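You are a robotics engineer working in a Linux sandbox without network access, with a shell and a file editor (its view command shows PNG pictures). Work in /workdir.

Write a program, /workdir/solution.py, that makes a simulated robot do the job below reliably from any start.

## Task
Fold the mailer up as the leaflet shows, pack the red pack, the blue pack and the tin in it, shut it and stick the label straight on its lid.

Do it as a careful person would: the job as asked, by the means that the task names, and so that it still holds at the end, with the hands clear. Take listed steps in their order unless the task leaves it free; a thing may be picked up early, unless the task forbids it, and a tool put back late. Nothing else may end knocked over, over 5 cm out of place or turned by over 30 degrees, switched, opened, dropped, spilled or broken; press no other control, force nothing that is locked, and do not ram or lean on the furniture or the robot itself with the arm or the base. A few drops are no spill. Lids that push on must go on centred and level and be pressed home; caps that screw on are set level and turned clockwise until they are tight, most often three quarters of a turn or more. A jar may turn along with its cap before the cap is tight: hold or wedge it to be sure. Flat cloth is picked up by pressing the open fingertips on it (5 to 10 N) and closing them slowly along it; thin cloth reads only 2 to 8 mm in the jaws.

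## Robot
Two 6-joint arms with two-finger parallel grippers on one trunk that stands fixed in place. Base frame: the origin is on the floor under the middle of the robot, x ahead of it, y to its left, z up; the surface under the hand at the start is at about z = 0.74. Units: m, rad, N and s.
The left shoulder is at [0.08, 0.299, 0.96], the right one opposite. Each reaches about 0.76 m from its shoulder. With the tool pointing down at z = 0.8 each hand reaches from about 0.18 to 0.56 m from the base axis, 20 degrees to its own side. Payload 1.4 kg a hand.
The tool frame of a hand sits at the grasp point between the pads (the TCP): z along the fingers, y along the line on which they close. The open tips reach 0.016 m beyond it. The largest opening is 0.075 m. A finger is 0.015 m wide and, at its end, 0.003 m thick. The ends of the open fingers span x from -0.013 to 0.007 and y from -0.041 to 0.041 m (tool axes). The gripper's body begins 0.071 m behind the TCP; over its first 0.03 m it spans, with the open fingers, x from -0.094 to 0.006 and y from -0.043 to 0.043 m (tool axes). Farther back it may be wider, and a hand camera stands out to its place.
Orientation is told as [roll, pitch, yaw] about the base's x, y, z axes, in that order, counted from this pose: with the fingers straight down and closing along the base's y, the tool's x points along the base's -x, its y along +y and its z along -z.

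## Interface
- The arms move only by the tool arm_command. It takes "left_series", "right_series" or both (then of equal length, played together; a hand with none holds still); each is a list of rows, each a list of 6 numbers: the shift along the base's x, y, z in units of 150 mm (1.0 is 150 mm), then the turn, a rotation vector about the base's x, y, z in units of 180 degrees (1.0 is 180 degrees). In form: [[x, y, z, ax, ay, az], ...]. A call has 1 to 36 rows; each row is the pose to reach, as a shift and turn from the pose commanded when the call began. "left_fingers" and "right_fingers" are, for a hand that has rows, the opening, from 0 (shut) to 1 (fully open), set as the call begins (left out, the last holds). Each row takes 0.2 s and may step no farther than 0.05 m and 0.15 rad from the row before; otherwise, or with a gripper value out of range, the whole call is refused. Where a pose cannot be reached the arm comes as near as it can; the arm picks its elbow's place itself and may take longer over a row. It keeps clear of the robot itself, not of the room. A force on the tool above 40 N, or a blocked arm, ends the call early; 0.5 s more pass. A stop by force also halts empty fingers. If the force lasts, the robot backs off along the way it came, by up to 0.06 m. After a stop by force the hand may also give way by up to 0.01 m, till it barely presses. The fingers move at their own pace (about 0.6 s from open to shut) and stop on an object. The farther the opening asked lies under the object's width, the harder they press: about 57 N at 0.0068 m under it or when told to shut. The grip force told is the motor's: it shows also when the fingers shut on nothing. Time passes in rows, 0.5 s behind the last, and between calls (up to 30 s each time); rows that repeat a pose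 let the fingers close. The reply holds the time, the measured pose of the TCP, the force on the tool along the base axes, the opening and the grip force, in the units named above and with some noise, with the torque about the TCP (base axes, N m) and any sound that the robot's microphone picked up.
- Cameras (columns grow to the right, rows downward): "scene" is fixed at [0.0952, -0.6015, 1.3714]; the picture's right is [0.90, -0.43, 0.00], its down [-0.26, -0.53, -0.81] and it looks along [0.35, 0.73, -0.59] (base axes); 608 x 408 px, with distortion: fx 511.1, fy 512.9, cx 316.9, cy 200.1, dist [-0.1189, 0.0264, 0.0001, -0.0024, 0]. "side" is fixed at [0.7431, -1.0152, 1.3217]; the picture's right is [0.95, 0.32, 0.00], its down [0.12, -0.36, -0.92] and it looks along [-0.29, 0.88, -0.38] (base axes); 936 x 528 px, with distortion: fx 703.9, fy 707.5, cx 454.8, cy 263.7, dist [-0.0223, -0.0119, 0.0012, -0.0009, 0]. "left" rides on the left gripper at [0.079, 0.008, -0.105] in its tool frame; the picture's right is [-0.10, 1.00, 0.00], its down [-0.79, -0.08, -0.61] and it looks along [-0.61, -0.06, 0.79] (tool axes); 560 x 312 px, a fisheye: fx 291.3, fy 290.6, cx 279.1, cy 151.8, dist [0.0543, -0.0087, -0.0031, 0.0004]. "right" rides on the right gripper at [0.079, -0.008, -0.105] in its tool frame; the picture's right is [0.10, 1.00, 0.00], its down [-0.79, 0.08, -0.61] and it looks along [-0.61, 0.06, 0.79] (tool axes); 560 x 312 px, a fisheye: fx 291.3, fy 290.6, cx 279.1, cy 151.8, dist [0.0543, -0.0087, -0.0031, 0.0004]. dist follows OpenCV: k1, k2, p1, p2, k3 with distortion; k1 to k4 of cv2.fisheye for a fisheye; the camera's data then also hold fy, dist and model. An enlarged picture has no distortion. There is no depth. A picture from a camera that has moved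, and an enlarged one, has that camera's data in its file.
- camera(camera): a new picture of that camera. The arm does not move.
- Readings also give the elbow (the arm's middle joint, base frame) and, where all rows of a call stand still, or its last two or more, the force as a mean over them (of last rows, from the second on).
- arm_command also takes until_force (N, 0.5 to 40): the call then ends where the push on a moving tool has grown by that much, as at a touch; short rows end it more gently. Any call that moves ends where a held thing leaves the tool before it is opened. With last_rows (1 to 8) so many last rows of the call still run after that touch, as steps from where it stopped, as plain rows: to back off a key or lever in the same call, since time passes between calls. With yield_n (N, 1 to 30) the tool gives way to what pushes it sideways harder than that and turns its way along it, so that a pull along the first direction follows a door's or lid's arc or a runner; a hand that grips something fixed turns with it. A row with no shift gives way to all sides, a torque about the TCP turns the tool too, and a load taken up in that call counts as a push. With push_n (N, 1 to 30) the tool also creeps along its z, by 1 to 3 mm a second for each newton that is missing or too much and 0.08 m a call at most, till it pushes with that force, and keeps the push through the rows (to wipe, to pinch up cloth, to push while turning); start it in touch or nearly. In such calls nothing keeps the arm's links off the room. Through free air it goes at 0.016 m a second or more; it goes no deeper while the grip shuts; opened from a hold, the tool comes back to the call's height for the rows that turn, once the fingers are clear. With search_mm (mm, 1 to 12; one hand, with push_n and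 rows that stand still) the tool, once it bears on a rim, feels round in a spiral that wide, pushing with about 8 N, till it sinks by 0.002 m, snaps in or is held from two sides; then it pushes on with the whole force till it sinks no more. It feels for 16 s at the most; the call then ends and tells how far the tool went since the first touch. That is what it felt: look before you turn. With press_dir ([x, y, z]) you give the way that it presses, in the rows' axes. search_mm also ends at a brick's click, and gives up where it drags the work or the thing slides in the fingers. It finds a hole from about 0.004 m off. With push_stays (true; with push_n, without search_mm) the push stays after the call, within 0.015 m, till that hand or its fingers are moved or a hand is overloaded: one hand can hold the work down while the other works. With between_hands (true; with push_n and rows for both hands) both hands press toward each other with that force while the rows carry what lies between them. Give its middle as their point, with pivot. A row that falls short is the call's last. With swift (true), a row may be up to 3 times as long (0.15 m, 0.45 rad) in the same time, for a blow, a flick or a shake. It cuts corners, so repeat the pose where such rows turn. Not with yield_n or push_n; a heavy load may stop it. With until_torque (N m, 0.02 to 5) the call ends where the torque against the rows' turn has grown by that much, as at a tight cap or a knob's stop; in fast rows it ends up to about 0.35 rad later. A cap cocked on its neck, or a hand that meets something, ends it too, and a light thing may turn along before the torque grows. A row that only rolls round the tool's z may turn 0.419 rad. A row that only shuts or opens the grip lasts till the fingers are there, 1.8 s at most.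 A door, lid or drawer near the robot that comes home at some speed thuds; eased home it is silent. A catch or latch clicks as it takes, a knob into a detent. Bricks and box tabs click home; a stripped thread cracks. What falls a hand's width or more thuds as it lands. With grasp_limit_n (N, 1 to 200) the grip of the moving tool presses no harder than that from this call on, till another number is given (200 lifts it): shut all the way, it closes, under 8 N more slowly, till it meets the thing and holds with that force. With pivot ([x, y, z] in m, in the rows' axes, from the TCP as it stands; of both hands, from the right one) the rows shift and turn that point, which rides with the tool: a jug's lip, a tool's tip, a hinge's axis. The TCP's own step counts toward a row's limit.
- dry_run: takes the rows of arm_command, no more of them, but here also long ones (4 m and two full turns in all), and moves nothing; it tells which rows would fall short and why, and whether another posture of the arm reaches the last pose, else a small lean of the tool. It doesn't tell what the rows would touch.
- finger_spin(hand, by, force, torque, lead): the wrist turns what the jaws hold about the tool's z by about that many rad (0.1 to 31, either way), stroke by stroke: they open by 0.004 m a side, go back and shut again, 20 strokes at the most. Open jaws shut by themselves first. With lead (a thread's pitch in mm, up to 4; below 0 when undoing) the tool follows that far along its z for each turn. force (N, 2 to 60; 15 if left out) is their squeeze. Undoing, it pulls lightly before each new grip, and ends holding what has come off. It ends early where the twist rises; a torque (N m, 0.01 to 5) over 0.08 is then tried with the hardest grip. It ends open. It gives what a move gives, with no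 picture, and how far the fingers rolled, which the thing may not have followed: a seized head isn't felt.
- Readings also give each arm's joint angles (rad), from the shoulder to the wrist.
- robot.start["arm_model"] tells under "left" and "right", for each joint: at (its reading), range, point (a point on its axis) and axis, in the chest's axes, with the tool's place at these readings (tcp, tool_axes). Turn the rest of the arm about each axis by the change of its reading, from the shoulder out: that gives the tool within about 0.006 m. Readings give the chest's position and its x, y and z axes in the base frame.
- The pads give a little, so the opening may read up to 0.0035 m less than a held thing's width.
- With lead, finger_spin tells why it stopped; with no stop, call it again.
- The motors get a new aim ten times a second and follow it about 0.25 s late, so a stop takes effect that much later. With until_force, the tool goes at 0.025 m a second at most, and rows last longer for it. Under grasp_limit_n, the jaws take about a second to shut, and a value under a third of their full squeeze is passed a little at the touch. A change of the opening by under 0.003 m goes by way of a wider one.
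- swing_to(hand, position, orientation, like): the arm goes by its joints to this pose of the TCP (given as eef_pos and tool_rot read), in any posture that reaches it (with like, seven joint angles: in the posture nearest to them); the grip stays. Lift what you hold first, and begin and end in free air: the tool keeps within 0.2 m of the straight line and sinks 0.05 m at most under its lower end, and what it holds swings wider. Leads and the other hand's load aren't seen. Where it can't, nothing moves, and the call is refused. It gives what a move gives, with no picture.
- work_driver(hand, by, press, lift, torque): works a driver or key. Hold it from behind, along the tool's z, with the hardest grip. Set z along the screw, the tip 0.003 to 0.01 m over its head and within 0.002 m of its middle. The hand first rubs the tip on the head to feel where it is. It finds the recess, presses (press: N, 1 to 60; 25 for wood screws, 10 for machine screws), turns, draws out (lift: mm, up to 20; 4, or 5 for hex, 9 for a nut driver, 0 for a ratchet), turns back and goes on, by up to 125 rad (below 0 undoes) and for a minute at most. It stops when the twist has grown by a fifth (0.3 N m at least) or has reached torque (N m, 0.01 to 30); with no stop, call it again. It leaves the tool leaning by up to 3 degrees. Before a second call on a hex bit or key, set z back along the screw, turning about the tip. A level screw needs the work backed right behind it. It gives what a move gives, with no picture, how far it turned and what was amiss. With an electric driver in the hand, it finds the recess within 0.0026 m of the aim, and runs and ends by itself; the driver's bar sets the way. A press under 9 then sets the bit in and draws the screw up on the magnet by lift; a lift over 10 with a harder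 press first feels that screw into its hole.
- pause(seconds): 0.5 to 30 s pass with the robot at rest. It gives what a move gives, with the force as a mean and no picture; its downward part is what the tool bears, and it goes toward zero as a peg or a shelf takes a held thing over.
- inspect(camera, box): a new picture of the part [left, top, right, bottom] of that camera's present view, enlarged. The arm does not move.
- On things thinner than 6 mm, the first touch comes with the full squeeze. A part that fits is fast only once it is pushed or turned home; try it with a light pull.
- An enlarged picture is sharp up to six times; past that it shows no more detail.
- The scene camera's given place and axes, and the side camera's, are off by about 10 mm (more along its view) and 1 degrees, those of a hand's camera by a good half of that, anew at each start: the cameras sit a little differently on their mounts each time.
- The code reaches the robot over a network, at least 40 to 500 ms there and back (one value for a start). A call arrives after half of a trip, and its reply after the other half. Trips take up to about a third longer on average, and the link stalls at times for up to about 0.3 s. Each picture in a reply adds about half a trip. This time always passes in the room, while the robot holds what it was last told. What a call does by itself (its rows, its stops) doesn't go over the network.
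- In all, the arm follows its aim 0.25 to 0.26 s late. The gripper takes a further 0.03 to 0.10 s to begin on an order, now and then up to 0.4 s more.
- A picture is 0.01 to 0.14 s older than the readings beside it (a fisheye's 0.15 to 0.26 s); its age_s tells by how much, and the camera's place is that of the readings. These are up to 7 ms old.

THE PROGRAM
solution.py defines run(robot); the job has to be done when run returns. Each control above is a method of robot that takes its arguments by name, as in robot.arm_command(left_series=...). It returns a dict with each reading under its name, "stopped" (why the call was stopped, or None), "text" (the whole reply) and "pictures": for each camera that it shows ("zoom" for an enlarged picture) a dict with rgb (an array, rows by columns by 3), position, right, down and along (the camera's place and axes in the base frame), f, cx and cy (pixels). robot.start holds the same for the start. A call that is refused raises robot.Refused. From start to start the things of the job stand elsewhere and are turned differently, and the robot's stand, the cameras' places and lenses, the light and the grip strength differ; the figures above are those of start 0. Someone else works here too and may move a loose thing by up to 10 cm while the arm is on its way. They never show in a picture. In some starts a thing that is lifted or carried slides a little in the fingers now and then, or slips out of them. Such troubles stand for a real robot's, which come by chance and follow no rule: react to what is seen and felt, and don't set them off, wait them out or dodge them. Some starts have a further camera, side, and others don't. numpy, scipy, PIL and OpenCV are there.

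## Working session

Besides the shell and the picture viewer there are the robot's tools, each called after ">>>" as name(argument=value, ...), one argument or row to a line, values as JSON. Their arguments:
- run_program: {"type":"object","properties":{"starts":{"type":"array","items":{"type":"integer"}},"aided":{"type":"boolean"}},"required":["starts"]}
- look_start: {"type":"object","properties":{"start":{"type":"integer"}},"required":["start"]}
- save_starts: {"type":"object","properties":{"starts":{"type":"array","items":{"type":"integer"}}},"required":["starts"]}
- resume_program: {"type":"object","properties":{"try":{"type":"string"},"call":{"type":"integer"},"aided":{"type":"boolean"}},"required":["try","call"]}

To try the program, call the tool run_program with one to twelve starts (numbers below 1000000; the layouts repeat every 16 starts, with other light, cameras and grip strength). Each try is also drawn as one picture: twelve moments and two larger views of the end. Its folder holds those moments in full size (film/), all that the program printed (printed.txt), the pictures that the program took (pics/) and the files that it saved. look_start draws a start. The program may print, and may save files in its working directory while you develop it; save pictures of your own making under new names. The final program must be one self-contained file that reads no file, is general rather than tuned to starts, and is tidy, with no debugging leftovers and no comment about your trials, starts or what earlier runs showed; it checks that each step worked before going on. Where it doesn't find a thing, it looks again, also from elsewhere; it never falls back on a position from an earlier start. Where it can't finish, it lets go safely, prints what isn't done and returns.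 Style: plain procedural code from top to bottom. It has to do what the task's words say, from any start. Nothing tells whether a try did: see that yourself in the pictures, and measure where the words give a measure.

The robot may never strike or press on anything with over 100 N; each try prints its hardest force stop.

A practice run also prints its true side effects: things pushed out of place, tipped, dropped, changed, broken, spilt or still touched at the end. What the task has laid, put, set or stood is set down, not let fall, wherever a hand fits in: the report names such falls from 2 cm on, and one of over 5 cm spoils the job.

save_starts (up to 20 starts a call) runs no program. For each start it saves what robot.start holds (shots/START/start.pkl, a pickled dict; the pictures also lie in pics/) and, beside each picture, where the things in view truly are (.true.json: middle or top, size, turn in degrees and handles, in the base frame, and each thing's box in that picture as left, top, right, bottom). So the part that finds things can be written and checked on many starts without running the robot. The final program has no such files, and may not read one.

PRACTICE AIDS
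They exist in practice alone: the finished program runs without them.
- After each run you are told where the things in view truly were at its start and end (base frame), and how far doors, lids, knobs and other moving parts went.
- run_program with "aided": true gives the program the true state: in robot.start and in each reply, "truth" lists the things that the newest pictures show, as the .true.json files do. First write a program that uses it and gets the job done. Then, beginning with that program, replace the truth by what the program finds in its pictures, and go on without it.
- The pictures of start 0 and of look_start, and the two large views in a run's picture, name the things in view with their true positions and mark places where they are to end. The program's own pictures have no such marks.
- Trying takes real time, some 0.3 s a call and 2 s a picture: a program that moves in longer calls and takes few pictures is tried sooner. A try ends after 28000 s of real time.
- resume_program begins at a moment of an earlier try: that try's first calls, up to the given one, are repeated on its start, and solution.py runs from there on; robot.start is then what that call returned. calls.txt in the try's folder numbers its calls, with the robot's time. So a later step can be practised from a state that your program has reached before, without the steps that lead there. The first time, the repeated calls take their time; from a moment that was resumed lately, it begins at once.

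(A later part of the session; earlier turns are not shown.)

```bash
cd /workdir && cat src/a_core.py src/d_shapes.py
```

```text
"""Fold a roll-end mailer, pack it, shut it and label it."""
from itertools import product

import cv2
import numpy as np
from scipy.optimize import least_squares
from scipy.spatial.transform import Rotation

HANDS = ('left', 'right')
SIZES = {'tin': (0.05, 0.05, 0.021), 'red pack': (0.082, 0.043, 0.023), 'blue pack': (0.082, 0.043, 0.023)}
WARES = tuple(SIZES)
TABLE = 0.74
HALF = 0.0015                                # half the card's thickness
DOWN = np.diag([-1.0, 1.0, -1.0])            # the tool's axes with the fingers straight down
UP = np.array([0.0, 0.0, 1.0])
JOINTS = [0, 1, 3, 4, 5, 6]                  # the readings that belong to real joints
TIP = np.array([0.0005, 0.0, 0.016])         # the middle of the fingers' ends, in the tool frame
DEAD_BAND = np.radians([0.28, 0.7, 0.55, 0.45, 0.4, 0.35])
STIFFNESS = np.array([52, 75, 70, 21, 11, 10])   # of the joints, in N m per rad
S = {}                                       # all that is known of the robot and the scene


class Trouble(Exception):
    """A step that did not work."""


# ---------------------------------------------------------------- geometry

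def turn(axis, degrees):
    return Rotation.from_rotvec(np.radians(degrees) * np.asarray(axis, float)).as_matrix()


def rx(degrees):
    return turn([1, 0, 0], degrees)


def ry(degrees):
    return turn([0, 1, 0], degrees)


def rz(degrees):
    return turn([0, 0, 1], degrees)


def pose(R, p):
    T = np.eye(4)
    T[:3, :3], T[:3, 3] = R, p
    return T


def shift(p):
    return pose(np.eye(3), p)


def inv(T):
    return pose(T[:3, :3].T, -T[:3, :3].T @ T[:3, 3])


def app(T, points):
    return np.asarray(points, float) @ T[:3, :3].T + T[:3, 3]


def unit(v):
    return np.asarray(v, float) / (np.linalg.norm(v, axis=-1, keepdims=True) + 1e-12)


def nudge(x, about):
    """A small shift x[:3] and turn x[3:] about a point."""
    R = Rotation.from_rotvec(x[3:]).as_matrix()
    return pose(R, about - R @ about + x[:3])


def between(A, B):
    """The shift and the rotation vector that lead from pose(s) A to pose(s) B."""
    R = B[..., :3, :3] @ np.swapaxes(A[..., :3, :3], -1, -2)
    turns = Rotation.from_matrix(R.reshape(-1, 3, 3)).as_rotvec().reshape(R.shape[:-1])
    return np.concatenate([B[..., :3, 3] - A[..., :3, 3], turns], -1)


def blend(A, B, t):
    return nudge(t * between(A, B), A[:3, 3]) @ A


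def heading(T):
    return np.degrees(np.arctan2(T[1, 0], T[0, 0]))


def wrap(degrees, period=360):
    return (degrees + period / 2) % period - period / 2


# ---------------------------------------------------------------- arms

def make_arm(start, hand):
    """The arm's model; its errors are zero until it is calibrated."""
    m, chest = start['arm_model'][hand], np.array(start['chest position'])
    axis = unit(np.array(m['axis'])[JOINTS])
    arm = dict(at=np.array(m['at'])[JOINTS], range=np.array(m['range'])[JOINTS], axis=axis,
               point=np.array(m['point'])[JOINTS] + chest, skew=np.array([np.cross(np.eye(3), a) for a in axis]),
               tcp=pose(Rotation.from_matrix(np.array(m['tool_axes']).T).as_matrix(), m['tcp'] + chest),
               base=np.eye(4), offset=np.zeros(6), sag=np.zeros(6), tip=shift(TIP), lead=np.zeros(6),
               push=np.zeros(3), opening=0.075, load=np.zeros((0, 4)))
    arm['sent'] = read_pose(start, hand)
    arm['mount'] = inv(arm['sent'] @ arm['tip']) @ camera_pose(start['pictures'][hand])
    arm['aim'] = arm['at'].copy()
    return arm


def read_pose(reply, hand):
    return pose(Rotation.from_euler('xyz', reply[hand + '_tool_rot']).as_matrix() @ DOWN, reply[hand + '_eef_pos'])


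def chain(arm, q):
    """For joint angles (..., 6): the TCP pose, and each joint's axis and a point on it."""
    q = np.asarray(q)
    T = np.broadcast_to(np.eye(4), q.shape[:-1] + (4, 4))
    axes, points = [], []
    for i in range(6):
        a, K, p = (q[..., i] - arm['at'][i])[..., None, None], arm['skew'][i], arm['point'][i]
        axes.append(T[..., :3, :3] @ arm['axis'][i])
        points.append(T[..., :3, :3] @ p + T[..., :3, 3])
        step = np.zeros(T.shape)
        step[..., :3, :3] = np.eye(3) + np.sin(a) * K + (1 - np.cos(a)) * (K @ K)
        step[..., :3, 3], step[..., 3, 3] = p - step[..., :3, :3] @ p, 1
        T = T @ step
    return T @ arm['tcp'], np.stack(axes, -2), np.stack(points, -2)


def gravity_load(arm, q):
    """Roughly the torque that the arm's own weight puts on each joint."""
    T, axes, p = chain(arm, q)
    wrist, grip = (T @ [-0.044, 0, -0.165, 1])[..., :3], (T @ [-0.04, 0, -0.095, 1])[..., :3]
    middles = np.stack([p[..., 0, :], (p[..., 1, :] + p[..., 2, :]) / 2, (p[..., 2, :] + p[..., 3, :]) / 2,
                        p[..., 4, :], wrist, grip], -2)
    beyond = np.triu(np.ones((6, 6))) * [0, 1.4, 1.0, 0.45, 0.4, 0.7]
    lever = beyond @ middles - beyond.sum(1)[:, None] * p
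    return (np.cross(lever, [0, 0, -9.81]) * axes).sum(-1)


def tip_pose(arm, q):
    """Where the fingertips truly are at these joint readings."""
    return arm['base'] @ chain(arm, q + arm['offset'] + arm['sag'] * gravity_load(arm, q))[0] @ arm['tip']


def solve_chain(arm, goal, q, rounds=40):
    """Joint angles for TCP pose(s), and how far they fall short."""
    q = np.broadcast_to(q, goal.shape[:-2] + (6,)).copy()
    weight = np.array([1, 1, 1, 0.2, 0.2, 0.2])
    low, high = arm['range'][:, 0] - 0.3, arm['range'][:, 1] + 0.3
    low[2] = 0.35
    for _ in range(rounds):
        T, axes, points = chain(arm, q)
        miss = between(T, goal) * weight
        if np.abs(miss).max() < 2e-5:
            break
        Jt = np.concatenate([np.cross(axes, T[..., None, :3, 3] - points), axes], -1) * weight
        step = np.linalg.solve(Jt @ np.swapaxes(Jt, -1, -2) + 1e-4 * np.eye(6), Jt @ miss[..., None])[..., 0]
        q = np.clip(q + step * np.minimum(1, 0.4 / (np.abs(step).max(-1, keepdims=True) + 1e-9)), low, high)
    return q, np.linalg.norm(miss, axis=-1)


def solve(hand, goal, q=None):
    """Joint readings that put the fingertips at the pose(s), and the room left to the joints' ends (rad)."""
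    arm = S[hand]
    q, miss = solve_chain(arm, inv(arm['base']) @ np.asarray(goal) @ inv(arm['tip']),
                          np.array([0.5, 0.5, 1.7, 0.6, 1.57, 0.0]) if q is None else q)
    q = q - arm['offset'] - arm['sag'] * gravity_load(arm, q)
    room = np.minimum(np.minimum(q - arm['range'][:, 0], arm['range'][:, 1] - q).min(-1), q[..., 2] - 0.45)
    return q, np.where(miss < 1e-3, room, -0.5 - 10 * miss)


def joints(hand):
    """The present joint readings, sharpened by the finer reading of the tool's pose."""
    reply = S['reply']
    return solve_chain(S[hand], read_pose(reply, hand), np.array(reply[hand + '_joint angles'])[JOINTS], 3)[0]


def where(hand):
    arm, q = S[hand], joints(hand)
    felt = np.array(S['reply'][hand + '_ft_force']) * arm['push'].any()
    return tip_pose(arm, q + 0.4 * arm['sag'] * joint_load(arm, q, felt))


def aimed(hand):
    return tip_pose(S[hand], S[hand]['aim'])


def send(commands, **options):
    play({h: list(chain(S[h], np.array(q))[0]) for h, q in commands.items()}, **options)


def play(poses, **options):
    """Play rows of TCP poses. A stop by force or a row out of reach is Trouble; what slips is left to the caller."""
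    series = {h: [S[h]['sent'], *poses[h]] for h in poses}
    rows = {h: [] for h in series}
    for i in range(len(next(iter(poses.values())))):
        steps = np.array([between(T[i], T[i + 1]) for T in series.values()])
        parts = 1 + int(max(np.linalg.norm(steps[:, :3], axis=1).max() / 0.049,
                            np.linalg.norm(steps[:, 3:], axis=1).max() / 0.148))
        for h, T in series.items():
            rows[h] += [blend(T[i], T[i + 1], (k + 1) / parts) for k in range(parts)]
    for first in range(0, len(next(iter(rows.values()))), 36):
        call = dict(options)
        for h in rows:
            part = np.array(rows[h][first:first + 36])
            call[h + '_series'] = (between(S[h]['sent'], part) / ([0.15] * 3 + [np.pi] * 3)).tolist()
            call[h + '_fingers'] = float(np.clip(S[h]['opening'] / 0.075, 0, 1))
            S[h]['sent'] = part[-1]
        reply = S['reply'] = S['robot'].arm_command(**call)
        S['sounds'].append(reply.get('heard') or '')
        short = ' '.join(key for key in reply if 'out of reach' in key)
        if not reply['stopped'] and not short:
            continue
        meant = {h: S[h]['sent'] for h in HANDS}
        for h in HANDS:
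            if reply['stopped'] or h in short:
                S[h]['sent'] = read_pose(reply, h)
        if 'left the tool' in str(reply['stopped']):
            gaps = [np.linalg.norm(between(S[h]['sent'], np.array(rows[h][first:first + 36]))[:, :3], axis=1) for h in rows]
            first, count = first + np.max(gaps, 0).argmin(), len(next(iter(rows.values())))
            return play({h: rows.get(h, [meant[h]] * count)[first:] for h in HANDS}, **options)
        for h in HANDS:
            if S[h]['sent'] is not meant[h]:
                S[h].update(aim=joints(h), lead=np.zeros(6), push=np.zeros(3))
        raise Trouble(reply['stopped'] or short)


def joint_load(arm, q, force):
    """The joint torques of a force at the fingertips."""
    T, axes, points = chain(arm, q)
    return np.cross(axes, app(T, TIP) - points) @ force


def follow(tracks, pushes=None, wait=0, **options):
    """Run along joint tracks. Each command leads by the joint's dead band and by what it gives under the push."""
    commands = {}
    for h, track in tracks.items():
        arm, commands[h] = S[h], []
        for i in list(range(len(track))) + [-1] * wait:
            arm['lead'] = np.clip(arm['lead'] + 4 * (track[i] - arm['aim']), -DEAD_BAND, DEAD_BAND)
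            arm['aim'], arm['push'] = track[i], pushes[h][i] if pushes else arm['push']
            q = arm['aim'] + arm['lead'] + joint_load(arm, arm['aim'], arm['push']) / STIFFNESS
            commands[h].append(np.clip(q, arm['range'][:, 0] + 0.003, arm['range'][:, 1] - 0.003))
    send(commands, **options)


def with_force(step):
    return step if isinstance(step, tuple) else (step, np.zeros(3))


def move(paths, speed=0.1, spin=0.6, **options):
    """Take the fingertips of one or both hands straight through lists of poses, or of (pose, force to push with)."""
    last = {h: (aimed(h), S[h]['push']) for h in paths}
    rows, pushes = {h: [] for h in paths}, {h: [] for h in paths}
    for i in range(max(map(len, paths.values()))):
        goal = {h: with_force(path[min(i, len(path) - 1)]) for h, path in paths.items()}
        steps = np.array([np.r_[between(last[h][0], goal[h][0]), goal[h][1] - last[h][1]] for h in paths])
        count = 1 + int(5 * (np.linalg.norm(steps.reshape(-1, 3, 3), axis=2) / [speed, spin, 20]).max())
        for h in paths:
            rows[h] += [blend(last[h][0], goal[h][0], (k + 1) / count) for k in range(count)]
            pushes[h] += list(np.linspace(last[h][1], goal[h][1], count + 1)[1:])
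        last = goal
    tracks = {}
    for h in paths:
        tracks[h], room = solve(h, rows[h], S[h]['aim'])
        if room.min() < -0.1:
            raise Trouble(f'the {h} hand cannot reach {rows[h][room.argmin()][:3, 3].round(3)}')
    follow(tracks, pushes, **options)


def settle(hands, within=0.0012, rounds=3):
    """In free air, correct the commands until the fingertips are where they are aimed."""
    for _ in range(rounds):
        commands = {}
        for h in hands:
            arm = S[h]
            if np.linalg.norm(between(where(h), aimed(h))[:3]) > within:
                miss = arm['aim'] - joints(h)
                pull = np.clip((arm['lead'] + miss) * np.sign(miss), 0.7 * DEAD_BAND, 3 * DEAD_BAND) * np.sign(miss)
                arm['lead'] = np.where(np.abs(miss) > 0.0015, pull, arm['lead'])
                commands[h] = [np.clip(arm['aim'] + arm['lead'], arm['range'][:, 0] + 0.003, arm['range'][:, 1] - 0.003)]
        if not commands:
            break
        send(commands)


def fingers(openings, **options):
    for h, opening in openings.items():
        S[h]['opening'] = opening
    follow({h: [S[h]['aim']] for h in openings}, wait=2, **options)


# ---------------------------------------------------------------- cameras

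def camera_pose(picture):
    R = Rotation.from_matrix(np.array([picture['right'], picture['down'], picture['along']], float).T)
    return pose(R.as_matrix(), picture['position'])


def look(camera):
    """A new picture, with the camera's calibrated pose under 'pose'."""
    picture = S['robot'].camera(camera=camera)['pictures'][camera]
    picture['camera'] = camera
    picture['joints'] = {h: joints(h) for h in HANDS}
    picture['widths'] = {h: S['reply'][h + '_width'] for h in HANDS}
    if camera in HANDS:
        picture['pose'] = where(camera) @ S[camera]['mount']
    else:
        picture['pose'] = S['fixed'].setdefault(camera, camera_pose(picture))
    return picture


def project(picture, points, C=None):
    X = app(inv(picture['pose'] if C is None else C), points)
    if picture.get('model') == 'fisheye':
        r = np.hypot(X[..., 0], X[..., 1]) + 1e-12
        t = np.arctan2(r, X[..., 2])
        scale = t * np.polyval(list(picture['dist'])[::-1] + [1], np.minimum(t * t, 2.5)) / r
        x, y = X[..., 0] * scale, X[..., 1] * scale
    else:
        k1, k2, p1, p2, k3 = picture.get('dist', np.zeros(5))
        x, y = X[..., 0] / np.maximum(X[..., 2], 1e-3), X[..., 1] / np.maximum(X[..., 2], 1e-3)
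        r2 = np.minimum(x * x + y * y, 1.0)
        scale = 1 + r2 * (k1 + r2 * (k2 + r2 * k3))
        x, y = x * scale + 2 * p1 * x * y + p2 * (r2 + 2 * x * x), y * scale + p1 * (r2 + 2 * y * y) + 2 * p2 * x * y
    return np.stack([picture['f'] * x + picture['cx'], picture.get('fy', picture['f']) * y + picture['cy']], -1)


def in_view(picture, pixels, margin=3):
    return ((pixels > margin) & (pixels < np.array(picture['rgb'].shape[1::-1]) - 1 - margin)).all(-1)


def sample(image, pixels):
    pixels = pixels.astype(np.float32)
    return cv2.remap(image, pixels[..., 0], pixels[..., 1], cv2.INTER_LINEAR, borderMode=cv2.BORDER_REPLICATE)


def smooth(picture):
    if 'smooth' not in picture:
        picture['smooth'] = cv2.GaussianBlur(picture['rgb'].astype(np.float32), (0, 0), 0.7)
    return picture['smooth']


def level_grid(low, high, cell, z):
    """Points of a level plane, with x along the rows and y along the columns."""
    x, y = np.meshgrid(np.arange(low[0], high[0], cell), np.arange(low[1], high[1], cell), indexing='ij')
    return np.stack([x, y, np.full(x.shape, z)], -1)


def plan_view(picture, grid):
    """The picture's colours at a grid of points, and which of them it sees."""
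    pixels = project(picture, grid)
    return sample(smooth(picture), pixels), in_view(picture, pixels)
# ---------------------------------------------------------------- clearances
# The arms are strings of balls (x, y, z, radius); things are blocks (pose, half sizes).

def beads(a, b, radius, count, end_radius=None):
    return np.linspace([*a, radius], [*b, radius if end_radius is None else end_radius], count) / 1000


FINGER = np.concatenate([beads((4.5, 1.3, 14.7), (2.5, 3.5, -12), 1.3, 6, 3.5), beads((1.5, 4.5, -19), (-5, 11, -52), 4.5, 4, 11),
                         beads((-4, 1.3, 14.7), (-48, 4, -38), 1.3, 10, 4), beads((-58, 6, -46), (-86, 9, -58), 6, 3, 9),
                         beads((-8, 3, -4), (-35, 12, -55), 3, 5, 12)])
PALM = np.concatenate([beads((x, -27, -77), (x, 27, -77), 16, 3) for x in (-12, -45, -78)]
                      + [beads((-44, 0, -100), (-44, 0, -170), 31, 4), beads((0, 0, -122), (60, 0, -122), 9, 4),
                         beads((84, 0, -118), (84, 0, -118), 22, 1)])
PEDESTAL = (shift([0.05, 0, 0.685]), np.array([0.1, 0.45, 0.2]))
MAST = (shift([0, 0, 1.2]), np.array([0.04, 0.04, 0.35]))


def arm_balls(hand, q, opening):
    """Balls that cover the fingers, the hand and the arm at joint readings (..., 6)."""
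    arm = S[hand]
    T, axes, p = chain(arm, q + arm['offset'] + arm['sag'] * gravity_load(arm, q))
    finger = FINGER + [0, opening / 2, 0, 0]
    local = np.concatenate([finger, finger * [1, -1, 1, 1], PALM * [1, 1 + 11 * opening, 1, 1], arm['load']])
    middles = [local[:, :3] @ np.swapaxes(T[..., :3, :3], -1, -2) + T[..., None, :3, 3]]
    forearm = p[..., 3, :] - p[..., 2, :]
    knee = p[..., 2, :] + 0.057 * forearm + 0.231 * np.cross(forearm, axes[..., 2, :])
    radii = [local[:, 3]]
    for a, b, sizes in ((p[..., 4, :], p[..., 4, :] - 0.03 * axes[..., 4, :], [40, 38]),
                        (p[..., 3, :], knee, [54, 52, 48, 44] + [40] * 4), (p[..., 2, :], p[..., 1, :], [40] * 7)):
        middles.append(np.linspace(a, b, len(sizes), axis=-2))
        radii.append(np.array(sizes) / 1000)
    return app(arm['base'], np.concatenate(middles, -2)), np.concatenate(radii)


def block_gap(balls, block):
    beyond = np.abs(app(inv(block[0]), balls[0])) - block[1]
    return (np.linalg.norm(np.maximum(beyond, 0), axis=-1) + np.minimum(beyond.max(-1), 0) - balls[1]).min(-1)


def ball_gap(a, b):
    square = (a[0] ** 2).sum(-1)[..., None] + (b[0] ** 2).sum(-1)[..., None, :] - 2 * a[0] @ np.swapaxes(b[0], -1, -2)
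    return (np.sqrt(np.maximum(square, 0)) - a[1][:, None] - b[1]).min((-1, -2))


def panel_gaps(balls, name, frame):
    """Each ball's distance from a panel."""
    local, outline = app(inv(frame), balls[0]), cv2.convexHull(np.float32(PANELS[name][3]))[:, 0] / 1000
    normals = unit((np.roll(outline, -1, 0) - outline)[:, ::-1] * [1, -1])
    beside, above = (local[..., :2] @ normals.T - (outline * normals).sum(1)).max(-1), np.abs(local[..., 2]) - HALF
    return np.hypot(np.maximum(beside, 0), np.maximum(above, 0)) - balls[1]


def clearances(hand, q, opening, angles):
    """The arm's distances from the mailer, the table, other things and the robot itself, at joint readings (..., 6)."""
    balls, partner = arm_balls(hand, q, opening), S[other(hand)]
    frames = panel_frames(S['box'], angles)
    near = (balls[0][..., :-10, :], balls[1][:-10])
    told = partner['aim'] + joint_load(partner, partner['aim'], partner['push']) / STIFFNESS
    card = np.min([panel_gaps(near, name, frames[name]) for name in PANELS], 0)
    ends = np.flatnonzero(np.tile(FINGER[:, 2] > -0.015, 2))
    return dict(mailer=card.min(-1), body=np.delete(card, ends, -1).min(-1),
                table=(near[0][..., 2] - near[1]).min(-1) - TABLE,
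                things=np.min([block_gap(near, block) for block in [MAST, *S['things'].values()]], 0),
                pedestal=block_gap(near, PEDESTAL) - 0.02,
                partner=np.min([ball_gap(balls, arm_balls(other(hand), posture, partner['opening']))
                                for posture in (partner['aim'], told, *partner.get('plan', []))], 0) - 0.015)
```

```bash
cd /workdir && cat src/b_card.py src/c_calib.py src/e_tools.py
```

```text
# ---------------------------------------------------------------- the mailer's shape
# Its frame: origin in the middle of the floor, u toward the lid, v to the left, w up.

def make_panels():
    """name: (parent, point on the crease, the crease's axis, outline), in mm on the flat blank."""
    def mirrored(half):
        return half + [(u, -v) for u, v in half[::-1]]
    ear = [(59.5, 92.5), (111.5, 92.5), (110, 119), (96.3, 143.8), (63.5, 143.8), (59.5, 139.8)]
    inner = [(53.3, 160.5), (50.7, 215.2), (40, 215.2), (37.5, 218), (21.5, 218), (19, 215.2)]
    panels = {
        'floor': (None, (0, 0), (1, 0), mirrored([(56.5, 95.8), (-56.5, 95.8)])),
        'front': ('floor', (-56.5, 0), (0, 1),
                  mirrored([(-56.5, 92.5), (-113.8, 92.5), (-113.8, 10.3), (-106.5, 7.3), (-103.7, 2)])),
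        'back': ('floor', (56.5, 0), (0, -1), mirrored([(114.3, 92.5), (56.5, 92.5)])),
        'lid': ('back', (114.3, 0), (0, -1), mirrored([(223.8, 84.3), (114.3, 84.3)])),
        'tuck': ('lid', (223.8, 0), (0, -1), mirrored([(275, 58), (272, 69), (264, 77), (253, 79.5), (223.8, 79.5)]))}
    for side, s in (('L', 1), ('R', -1)):
        for name, parent, v, shape in (
                ('front ear', 'front', 92.5, [(-u, v) for u, v in ear[::-1]]),
                ('back ear', 'back', 92.5, ear),
                ('outer', 'floor', 95.8, [(56, 95.8), (57.8, 99), (57.8, 153.8), (-57.8, 153.8), (-57.8, 99), (-56, 95.8)]),
                ('top', 'outer ' + side, 153.8, [(53.4, 153.8), (53.4, 160.5), (-53.4, 160.5), (-53.4, 153.8)]),
                ('inner', 'top ' + side, 160.5, inner + [(-u, v) for u, v in inner[::-1]]),
                ('wing', 'lid', 84.3, [(216.5, 84.3), (199, 132.5), (162.5, 132.5), (143, 120), (131, 110.5),
                                       (123, 101.5), (119, 93), (117, 84.3)])):
            panels[name + ' ' + side] = (parent, (0, s * v), (s, 0), [(a, s * b) for a, b in shape][::s])
    return panels


PANELS = make_panels()


def make_rim(step=4):
    """Points along all panels' outlines: place, outward normal, panel, and whether it is the blank's outer edge."""
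    shapes = [np.float32(panel[3]) for panel in PANELS.values()]
    rim = []
    for index, shape in enumerate(shapes):
        for a, b in zip(shape, np.roll(shape, -1, 0)):
            count, normal = int(np.linalg.norm(b - a) / step), unit([b[1] - a[1], a[0] - b[0]])
            for k in range(count):
                p = a + (k + 0.5) / count * (b - a)
                free = all(cv2.pointPolygonTest(other, (p + 3.5 * normal).tolist(), False) < 0 for other in shapes)
                rim.append((np.append(p, 0) / 1000, np.append(normal, 0), index, free))
    return [np.array(column) for column in zip(*rim)]


RIM, RIM_NORMAL, RIM_PANEL, RIM_FREE = make_rim()


def lying(x, y, degrees):
    """The pose(s) of the mailer on the table."""
    T, cos, sin = np.tile(shift([0, 0, TABLE + HALF]), np.shape(x) + (1, 1)), np.cos(np.radians(degrees)), np.sin(np.radians(degrees))
    T[..., 0, 0], T[..., 0, 1], T[..., 0, 3], T[..., 1, 0], T[..., 1, 1], T[..., 1, 3] = cos, -sin, x, sin, cos, y
    return T


def spot_of(T):
    return np.array([T[0, 3], T[1, 3], heading(T)])


def panel_frames(box, angles):
    """For each panel, the motion that takes it from the flat blank to its place."""
    frames = {'floor': box}
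    for name, (parent, point, axis, _) in list(PANELS.items())[1:]:
        fold = np.radians(angles.get(name, 0)) * np.array([0, 0, 0, *axis, 0])
        frames[name] = frames[parent] @ nudge(fold, np.array([*point, 0]) / 1000)
    return frames


# ---------------------------------------------------------------- finding the blank

def brownness(rgb):
    return np.log((rgb[..., 0] + 8) / (rgb[..., 2] + 8))


def match_blank(picture):
    """The blank's rough pose, from the brown patch that it makes on the table, and the share of it that is seen."""
    cell = 0.005
    grid = level_grid((0.0, -0.6), (1.0, 0.6), cell, TABLE)
    rgb, seen = plan_view(picture, grid)
    hue = (rgb[..., 1] - rgb[..., 2]) / np.maximum(rgb[..., 0] - rgb[..., 2], 1)
    brown = brownness(rgb)
    plain = np.percentile(brown[seen & (rgb[..., 1] > 90)], 40)
    card = np.clip((brown - plain - 0.15) / 0.15, 0, 1) * seen * (hue > 0.25) * (hue < 0.85)
    best = (-np.inf, None)
    for angle in range(0, 360, 3):
        stencil = np.zeros((121, 121), np.float32)
        for panel in PANELS.values():
            corners = np.array(panel[3]) @ rz(angle)[:2, :2].T / 1000 / cell + 60
            cv2.fillPoly(stencil, [np.int32(corners[:, ::-1] * 16)], 1.0, shift=4)
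        weights = (2 * stencil - cv2.dilate(stencil, np.ones((9, 9)))) / stencil.sum()
        score = cv2.filter2D(card.astype(np.float32), -1, weights, borderType=cv2.BORDER_CONSTANT)
        if score.max() > best[0]:
            best = (score.max(), lying(*grid[np.unravel_index(score.argmax(), score.shape)][:2], angle))
    return best[1], best[0]


def blank_edges(picture, C, box, reach):
    """Points of the flat blank's outline, the pixels where the picture shows them, and the edge's normals there."""
    points, outward = app(box, RIM[RIM_FREE]), RIM_NORMAL[RIM_FREE] @ box[:3, :3].T
    points[:, 2] -= HALF * np.sign(((C[:3, 3] - points) * outward).sum(1))
    pixels = project(picture, points, C)
    along = project(picture, points + 1e-3 * np.cross([0, 0, 1], outward), C) - pixels
    normals = unit(along[:, ::-1] * [-1, 1])
    steps = np.arange(-reach - 6, reach + 6.1, 0.5)
    profile = sample(smooth(picture), pixels[:, None] + steps[:, None] * normals[:, None])
    brown, rise = brownness(profile), np.gradient(profile[..., 2], axis=1)[:, 12:-12]
    score = rise * np.clip((brown[:, :-24] - brown[:, 20:-4] - 0.08) / 0.1, 0, 1)
    i, k = np.arange(len(score)), np.clip(score.argmax(1), 1, score.shape[1] - 2)
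    before, peak, after = rise[i, k - 1], rise[i, k], rise[i, k + 1]
    found = steps[12 + k] + np.clip(0.25 * (before - after) / (before - 2 * peak + after - 1e-6), -0.5, 0.5)
    hits = pixels + found[:, None] * normals
    good = (score[i, k] > 2.0) & in_view(picture, hits)
    return points[good], hits[good], normals[good]


def sight_blank(picture, box, reaches):
    """The camera pose from which a blank at 'box' looks as in this picture, the fit's weights, and its support."""
    start, x = picture['pose'], np.zeros(6)
    for reach in reaches:
        points, hits, normals = blank_edges(picture, nudge(x, start[:3, 3]) @ start, box, reach)

        def misses(x):
            off = project(picture, points, nudge(x, start[:3, 3]) @ start) - hits
            return np.r_[(off * normals).sum(1), x * reach / ([0.1] * 3 + [0.4] * 3)]
        fit = least_squares(misses, x, loss='cauchy', f_scale=reach / 5, x_scale=[0.001] * 3 + [0.005] * 3, max_nfev=12)
        x = fit.x
    weights = np.linalg.cholesky(np.linalg.inv(np.linalg.inv(fit.jac.T @ fit.jac + np.eye(6))
                                               + np.diag([0.0005] * 3 + [0.0015] * 3) ** 2)).T
    return nudge(x, start[:3, 3]) @ start, weights, int((np.abs(fit.fun[:-6]) < 0.6).sum())
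# ---------------------------------------------------------------- calibration

def side_of(hand):
    return 1 if hand == 'left' else -1


def other(hand):
    return 'right' if hand == 'left' else 'left'


def swing(goals, rate=0.9):
    """Go to joint readings along straight lines in joint space."""
    count = 2 + int(5 * max(np.abs(q - S[h]['aim']).max() for h, q in goals.items()) / rate)
    follow({h: np.linspace(S[h]['aim'], q, count)[1:] for h, q in goals.items()})


def parked(hand):
    return solve(hand, pose(rz(-20 * side_of(hand)) @ DOWN, [0.3, 0.38 * side_of(hand), 0.96]))[0]


def find_blank():
    """The blank's rough pose from a fixed camera, or failing that from a hand's."""
    for camera in [c for c in ('scene', 'side') if c in S['robot'].start['pictures']] + list(HANDS):
        box, share = match_blank(look(camera))
        if share > 0.5:
            return box
    raise Trouble('the flat mailer was not found')


def survey_postures(hand, box, count):
    """Widely different postures, well above all things, from which the hand's camera sees much of the blank."""
    s, rng = side_of(hand), np.random.default_rng(0)
    goals = np.array([pose(rz(-s * rng.uniform(-50, 130)) @ ry(rng.uniform(-40, 25)) @ rx(rng.uniform(-45, 45)) @ DOWN,
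                           [rng.uniform(0.27, 0.52), s * rng.uniform(-0.08, 0.26), TABLE + rng.uniform(0.11, 0.15)])
                      for _ in range(500)])
    q, room = solve(hand, goals)
    picture, rim = S['robot'].start['pictures'][hand], app(box, RIM[RIM_FREE])
    pixels = np.array([project(picture, rim, goal @ S[hand]['mount']) for goal in goals])
    seen = (in_view(picture, pixels, 15) & (pixels[..., 1] < 230)).mean(1) * (room > 0.12) * (q[:, 2] < 2.2)
    q = q[np.argsort(-seen)[:90]]
    chosen = [S[hand]['aim']]
    for _ in range(count):
        gaps = np.linalg.norm((q[:, None] - chosen) * [2, 1, 1, 1, 1.5, 0.7], axis=2).min(1)
        chosen.append(q[gaps.argmax()])
    return sorted(chosen[1:], key=lambda posture: posture[5])


def fingertip_pixels(hand, pictures):
    """Where the open fingers' near corners stand in the hand's pictures."""
    gray = np.percentile([smooth(p).mean(2) for p in pictures], 60, axis=0).astype(np.float32)
    corners = np.array([[0.005, s * (pictures[0]['widths'][hand] / 2 + 0.0012), 0] for s in (-1, 1)])
    pixels = []
    for x0, y0 in np.int32(project(pictures[0], corners, S[hand]['mount'])) - 30:
        window = cv2.resize(gray[y0:y0 + 65, x0:x0 + 60], None, fx=4, fy=4, interpolation=cv2.INTER_CUBIC)
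        level = 0.6 * np.percentile(window[-30:], 10) + 0.4 * np.median(window[:60])
        labels = cv2.connectedComponents(np.uint8(window < level))[1]
        rows, columns = np.nonzero(labels == np.bincount(labels[-1], minlength=2)[1:].argmax() + 1)
        pixels.append([x0 + columns[rows < rows.min() + 12].mean() / 4 - 0.375, y0 + rows.min() / 4 - 0.5])
    return corners, np.array(pixels)


def set_errors(hand, x):
    """Put 25 error values into the arm's model: base, joint offsets, sag, camera mount and fingertips."""
    arm = S[hand]
    arm['base'] = nudge(x[:6], arm['point'][0])
    arm['offset'], arm['sag'] = x[6:12], np.r_[0, x[12:16], 0]
    arm['tip'] = shift(TIP + x[22:25])
    arm['mount'] = nudge(x[16:22], arm['told mount'][:3, 3]) @ arm['told mount']


def fit_arms():
    """Fit both arms' errors, and the places where the blank lay, to all sightings of it."""
    spread = np.r_[[0.004] * 3, [0.012] * 3, np.radians([0.7, 0.7, 1, 2, 2, 2.5]), np.radians([0.05, 0.08, 0.3, 0.5]),
                   [0.005] * 3, [0.007] * 3, [0.001] * 3]
    usual = np.r_[np.zeros(12), np.radians([0.03, 0.12, 0.5, 0.9]), np.zeros(9)]
    boxes = S['blank places']

    def misses(x):
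        places = np.array([lying(*(p * [0.02, 0.02, 3] + [b[0, 3], b[1, 3], heading(b)]))
                           for p, b in zip(x[50:].reshape(-1, 3), boxes)])
        out = [x[:50], 0.2 * x[50:]]
        for hand, errors in zip(HANDS, x[:50].reshape(2, 25)):
            set_errors(hand, usual + errors * spread)
            arm = S[hand]
            q, place, seen_from, weights = map(np.array, zip(*arm['sightings']))
            off = between(places[place] @ seen_from, tip_pose(arm, q) @ arm['mount'])
            out.append((weights @ off[..., None]).ravel())
            corners, pixels = arm['fingertips']
            out.append((project(S['robot'].start['pictures'][hand], corners, arm['mount']) - pixels).ravel() / 0.3)
        return np.concatenate(out), places
    fit = least_squares(lambda x: misses(x)[0], np.zeros(50 + 3 * len(boxes)), max_nfev=4)
    fit = least_squares(lambda x: misses(x)[0], fit.x, loss='soft_l1', f_scale=2.0, max_nfev=4)
    S['blank places'] = list(misses(fit.x)[1])
    S['box'] = S['blank places'][-1]
    S['fit'] = fit.x, fit.fun, spread, usual  #DEV


def add_sighting(hand, reaches):
    picture = look(hand)
    C, weights, support = sight_blank(picture, S['blank places'][-1], reaches)
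    print(hand, 'support', support)  #DEV
    if support > 70:
        S[hand]['sightings'].append((picture['joints'][hand], len(S['blank places']) - 1,
                                     inv(S['blank places'][-1]) @ C, weights))
    return picture


def calibrate():
    """Use the flat blank as a target to learn where each hand and its camera truly are."""
    swing({h: parked(h) for h in HANDS})
    S['blank places'] = [find_blank()]
    for hand in HANDS:
        arm, pictures = S[hand], []
        arm['sightings'], arm['told mount'] = [], arm['mount']
        for q in survey_postures(hand, S['blank places'][-1], 8):
            swing({hand: q})
            S['reply'] = S['robot'].pause(seconds=0.5)
            pictures.append(add_sighting(hand, (36, 18, 8, 4, 2)))
        arm['fingertips'] = fingertip_pixels(hand, pictures)
        swing({hand: parked(hand)})
    fit_arms()


def begin(robot):
    S.clear()
    S.update(robot=robot, reply=robot.start, fixed={}, angles={}, things={}, sounds=[])
    for hand in HANDS:
        S[hand] = make_arm(robot.start, hand)
# ---------------------------------------------------------------- getting about

def at(hand, u, v, w, yaw=0, back=0, out=0):
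    """A fingertip pose in the mailer's frame (mm, degrees), mirrored for the right hand.

    With all angles zero the fingers point down and close along v, with the camera toward -u.
    After the yaw the wrist leans toward the lid by 'back' and to the hand's own side by 'out'."""
    s = side_of(hand)
    return S['box'] @ pose(rx(-s * out) @ ry(back) @ rz(s * yaw) @ DOWN, np.array([u, s * v, w]) / 1000)


def way(hand, u, v, w):
    """A vector of the mailer's frame, mirrored for the right hand, in base axes."""
    return S['box'][:3, :3] @ [u, side_of(hand) * v, w]


def raised(T, height):
    return shift([0, 0, height]) @ T


def tipped(T, degrees):
    """The pose with the wrist leaning toward the camera's side."""
    return T @ pose(ry(-degrees), [0, 0, 0])


def touching(T, *directions):
    """Draw the pose back until the shut fingers' corners, not their middle, reach its place."""
    for d in directions:
        T = shift(-np.abs(d @ T[:3, :2]) @ [0.0055, 0.0025] * np.asarray(d)) @ T
    return T


def carried(panel, angles, pinned):
    """The motion of whatever clings to a panel, from the flat blank to these angles, while another is pinned."""
    frames = panel_frames(S['box'], angles)
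    return S['box'] @ inv(frames[pinned]) @ frames[panel] @ inv(S['box'])


def least_clearance(hand, q):
    return np.min(list(clearances(hand, q, S[hand]['opening'], S['angles']).values()), 0)


def joint_track(postures, step):
    lengths = np.r_[0, np.cumsum(np.abs(np.diff(postures, axis=0) * [1.5, 1.5, 1.2, 1, 1, 0.7]).max(1) + 1e-9)]
    marks = lengths[-1] * (1 - np.cos(np.linspace(0.6, np.pi - 0.3, 3 + int(lengths[-1] / step)))) / 2
    marks = (marks - marks[0]) / (marks[-1] - marks[0]) * lengths[-1]
    return np.array([np.interp(marks, lengths, column) for column in np.transpose(postures)]).T


def go(hand, T, opening=None):
    """Take a hand through free air to a pose, by way of up to two other postures."""
    arm, rng = S[hand], np.random.default_rng(0)
    arm['opening'] = arm['opening'] if opening is None else opening
    goal, room = solve(hand, T)
    if room < -0.08:
        raise Trouble(f'the {hand} hand cannot reach {T[:3, 3].round(3)}')
    ends = np.array([arm['aim'], goal])
    end_gaps, end_places = least_clearance(hand, ends) - 0.002, tip_pose(arm, ends)[:, :3, 3]

    def spare(postures):
        track = joint_track(postures, 0.07)
        away = np.linalg.norm(tip_pose(arm, track)[:, None, :3, 3] - end_places, axis=2)
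        return (least_clearance(hand, track) - np.minimum(0.02, (end_gaps + 0.12 * away).min(1))).min()
    routes, best = [ends], (-np.inf, ends)
    for spread in (0.04, 0.08, 0.12, 0.17):
        offsets = spread * np.r_[[[0, 0, 1]], rng.uniform([-1, -0.3, 0.2], [0.4, 1, 1.2], (5, 3))] * [1, side_of(hand), 1]
        stops, room = solve(hand, [[shift(o) @ end for end in (aimed(hand), T)] for o in offsets], ends)
        for pair, fine in zip(stops, room > 0):
            routes += [[ends[0], *pair[use], ends[1]] for use in ([0], [1], [0, 1]) if fine[use].all()]
    for route in routes:
        best = max(best, (spare(route), route), key=lambda entry: entry[0])
        if best[0] > 0:
            break
    print('   go', hand, len(best[1]), round(best[0] * 1000)) if best[0] < 0 else None  #DEV
    if best[0] < -0.018:
        raise Trouble(f'the {hand} hand has no free way to {T[:3, 3].round(3)}')
    follow({hand: joint_track(best[1], 0.16)[1:]})


def spare_room(hand, path, opening=0):
    """The least room that an arm has on a path; from the mailer it has to be clear only in the first pose."""
    poses, forces = zip(*map(with_force, path))
    q, room = solve(hand, poses)
    told = q + np.array([joint_load(S[hand], *pair) for pair in zip(q, forces)]) / STIFFNESS
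    gaps = clearances(hand, np.array([q, told]), opening, S['angles'])
    return min(0.1 * room.min(), gaps['things'][0].min() - 0.003, gaps['body'][0, 0] + 0.002,
               gaps['pedestal'].min(), gaps['partner'].min())


def roomiest(hand, options, path_of=list, opening=0):
    """The first option whose path has room to spare, or else the one with most."""
    best = (-np.inf, None)
    for option in options:
        best = max(best, (round(spare_room(hand, path_of(option), opening), 3), option), key=lambda entry: entry[0])
        if best[0] >= 0.008:
            break
    print('   roomiest', STEP[0], hand, round(best[0] * 1000)) if best[0] < 0.002 and STEP[0]!='round' else None  #DEV
    return best[1]


def hold(hand, spots, work, brace=0, force=18):
    """Pin the mailer to the table at one of the spots, in a stance that leaves the other hand room for its work."""
    s = side_of(hand)
    S[other(hand)]['plan'] = solve(other(hand), [with_force(step)[0] for step in work])[0]
    stances = [rx(-s * out) @ ry(back) @ rz(s * yaw) @ DOWN
               for out in (25, 34, 10) for back in (-12, -22, 3) for yaw in (-45, 0, 22, -90)]
    T = roomiest(hand, ([(touching(pose(R, spot), -UP), -force * UP)] for spot in spots for R in stances))[0][0]
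    S[other(hand)]['plan'] = []
    go(hand, raised(T, 0.008), 0)
    move({hand: [raised(T, -0.001), (T, brace - 0.75 * force * UP)]}, speed=0.03)
    missing = np.clip(force - S['reply'][hand + '_ft_force'][2], -0.3 * force, 0.5 * force)
    move({hand: [(T, S[hand]['push'] - 0.8 * missing * UP)]})
    tell('  hold ' + tip(hand), [])  #DEV


def let_go(hand, height=0.012):
    T = aimed(hand)
    move({hand: [T, raised(T, height)]})


def against(hand, panel, angles, spot, lean, force=0, depth=0, face=-1):
    """Fingers on a panel's outer face (or its inner one) at a spot of the flat blank, and their force on it.

    The spot touches them 'depth' mm behind their ends."""
    frame, T = panel_frames(S['box'], {**S['angles'], **angles})[panel], at(hand, 0, 0, 0, *lean)
    T[:3, 3] = app(frame, [spot[0] / 1000, side_of(hand) * spot[1] / 1000, face * HALF])
    T = touching(T, -face * frame[:3, 2]) @ shift([0, 0, depth / 1000])
    lowest = 2 * T[2, 3] - touching(T, -UP)[2, 3]
    return raised(T, max(0, TABLE - lowest)), -face * force * frame[:3, 2]


def lag(hand):
    """How far the fingertips are from where they are aimed."""
    return where(hand)[:3, 3] - aimed(hand)[:3, 3]


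def pry_path(T, panel, inward, push, bends):
    """A finger's way from a stance at a flat panel's edge, as it lifts the panel through a list of bends."""
    T = touching(T, inward, -UP)
    motions = [carried(panel, bend, 'floor') for bend in bends]
    return [(T, push * inward - UP)] + [(M @ T, M[:3, :3] @ (push * inward + 0.5 * UP)) for M in motions]


def pry(hand, path):
    """Lift a panel that lies flat by the friction of a finger's side on its edge."""
    push = path[0][1] + UP
    inward = unit(push)
    on_top = shift(0.012 * inward + 2 * HALF * UP) @ path[0][0]
    go(hand, raised(on_top, 0.007), 0)
    move({hand: [raised(on_top, -0.002)]}, speed=0.02)
    error = np.clip(where(hand)[2, 3] - on_top[2, 3], -0.002, 0.003)
    path = [(raised(T, error), force) for T, force in path]
    T = path[0][0]
    outside = shift(-0.007 * inward + 0.0005 * UP) @ T
    move({hand: [raised(on_top, 0.006), raised(outside, 0.008), outside]}, speed=0.04)
    move({hand: [(T, 2.5 * inward), (T, 3 * inward - 5 * UP), (T, push - 5 * UP), path[0]]}, speed=0.02)
    tell('  engaged %.1f ' % (error * 1000) + tip(hand), [])  #DEV
    for i, step in enumerate(path[1:]):
        if lag(hand) @ unit(S[hand]['push']) > 0.018:
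            break
        move({hand: [step]}, speed=0.07 if i else 0.02, spin=0.35)
        tell('  lifted ' + tip(hand)) if i == len(path) - 2 else None  #DEV
    move({hand: [shift(-0.016 * unit(S[hand]['push'])) @ aimed(hand)]})


def gripping(hand, panel, angles, spot, direction, camera=1):
    """Jaws astride a panel with their ends at a spot of the flat blank and the wrist in a direction from there."""
    wrist = way(hand, *rz(direction)[:, 0])
    beside = camera * way(hand, *rz(direction)[:, 1])
    flat = pose(np.c_[beside, np.cross(beside, wrist), -wrist], at(hand, *spot, 0)[:3, 3])
    return carried(panel, {**S['angles'], **angles}, 'floor') @ flat


def drawn_back(T, distance):
    return T @ shift([0, 0, -distance])


def brace(hand, u, v):
    """Change the sideways force of a hand that pins the mailer."""
    move({hand: [(aimed(hand), way(hand, u, v, S[hand]['push'][2]))]})
```

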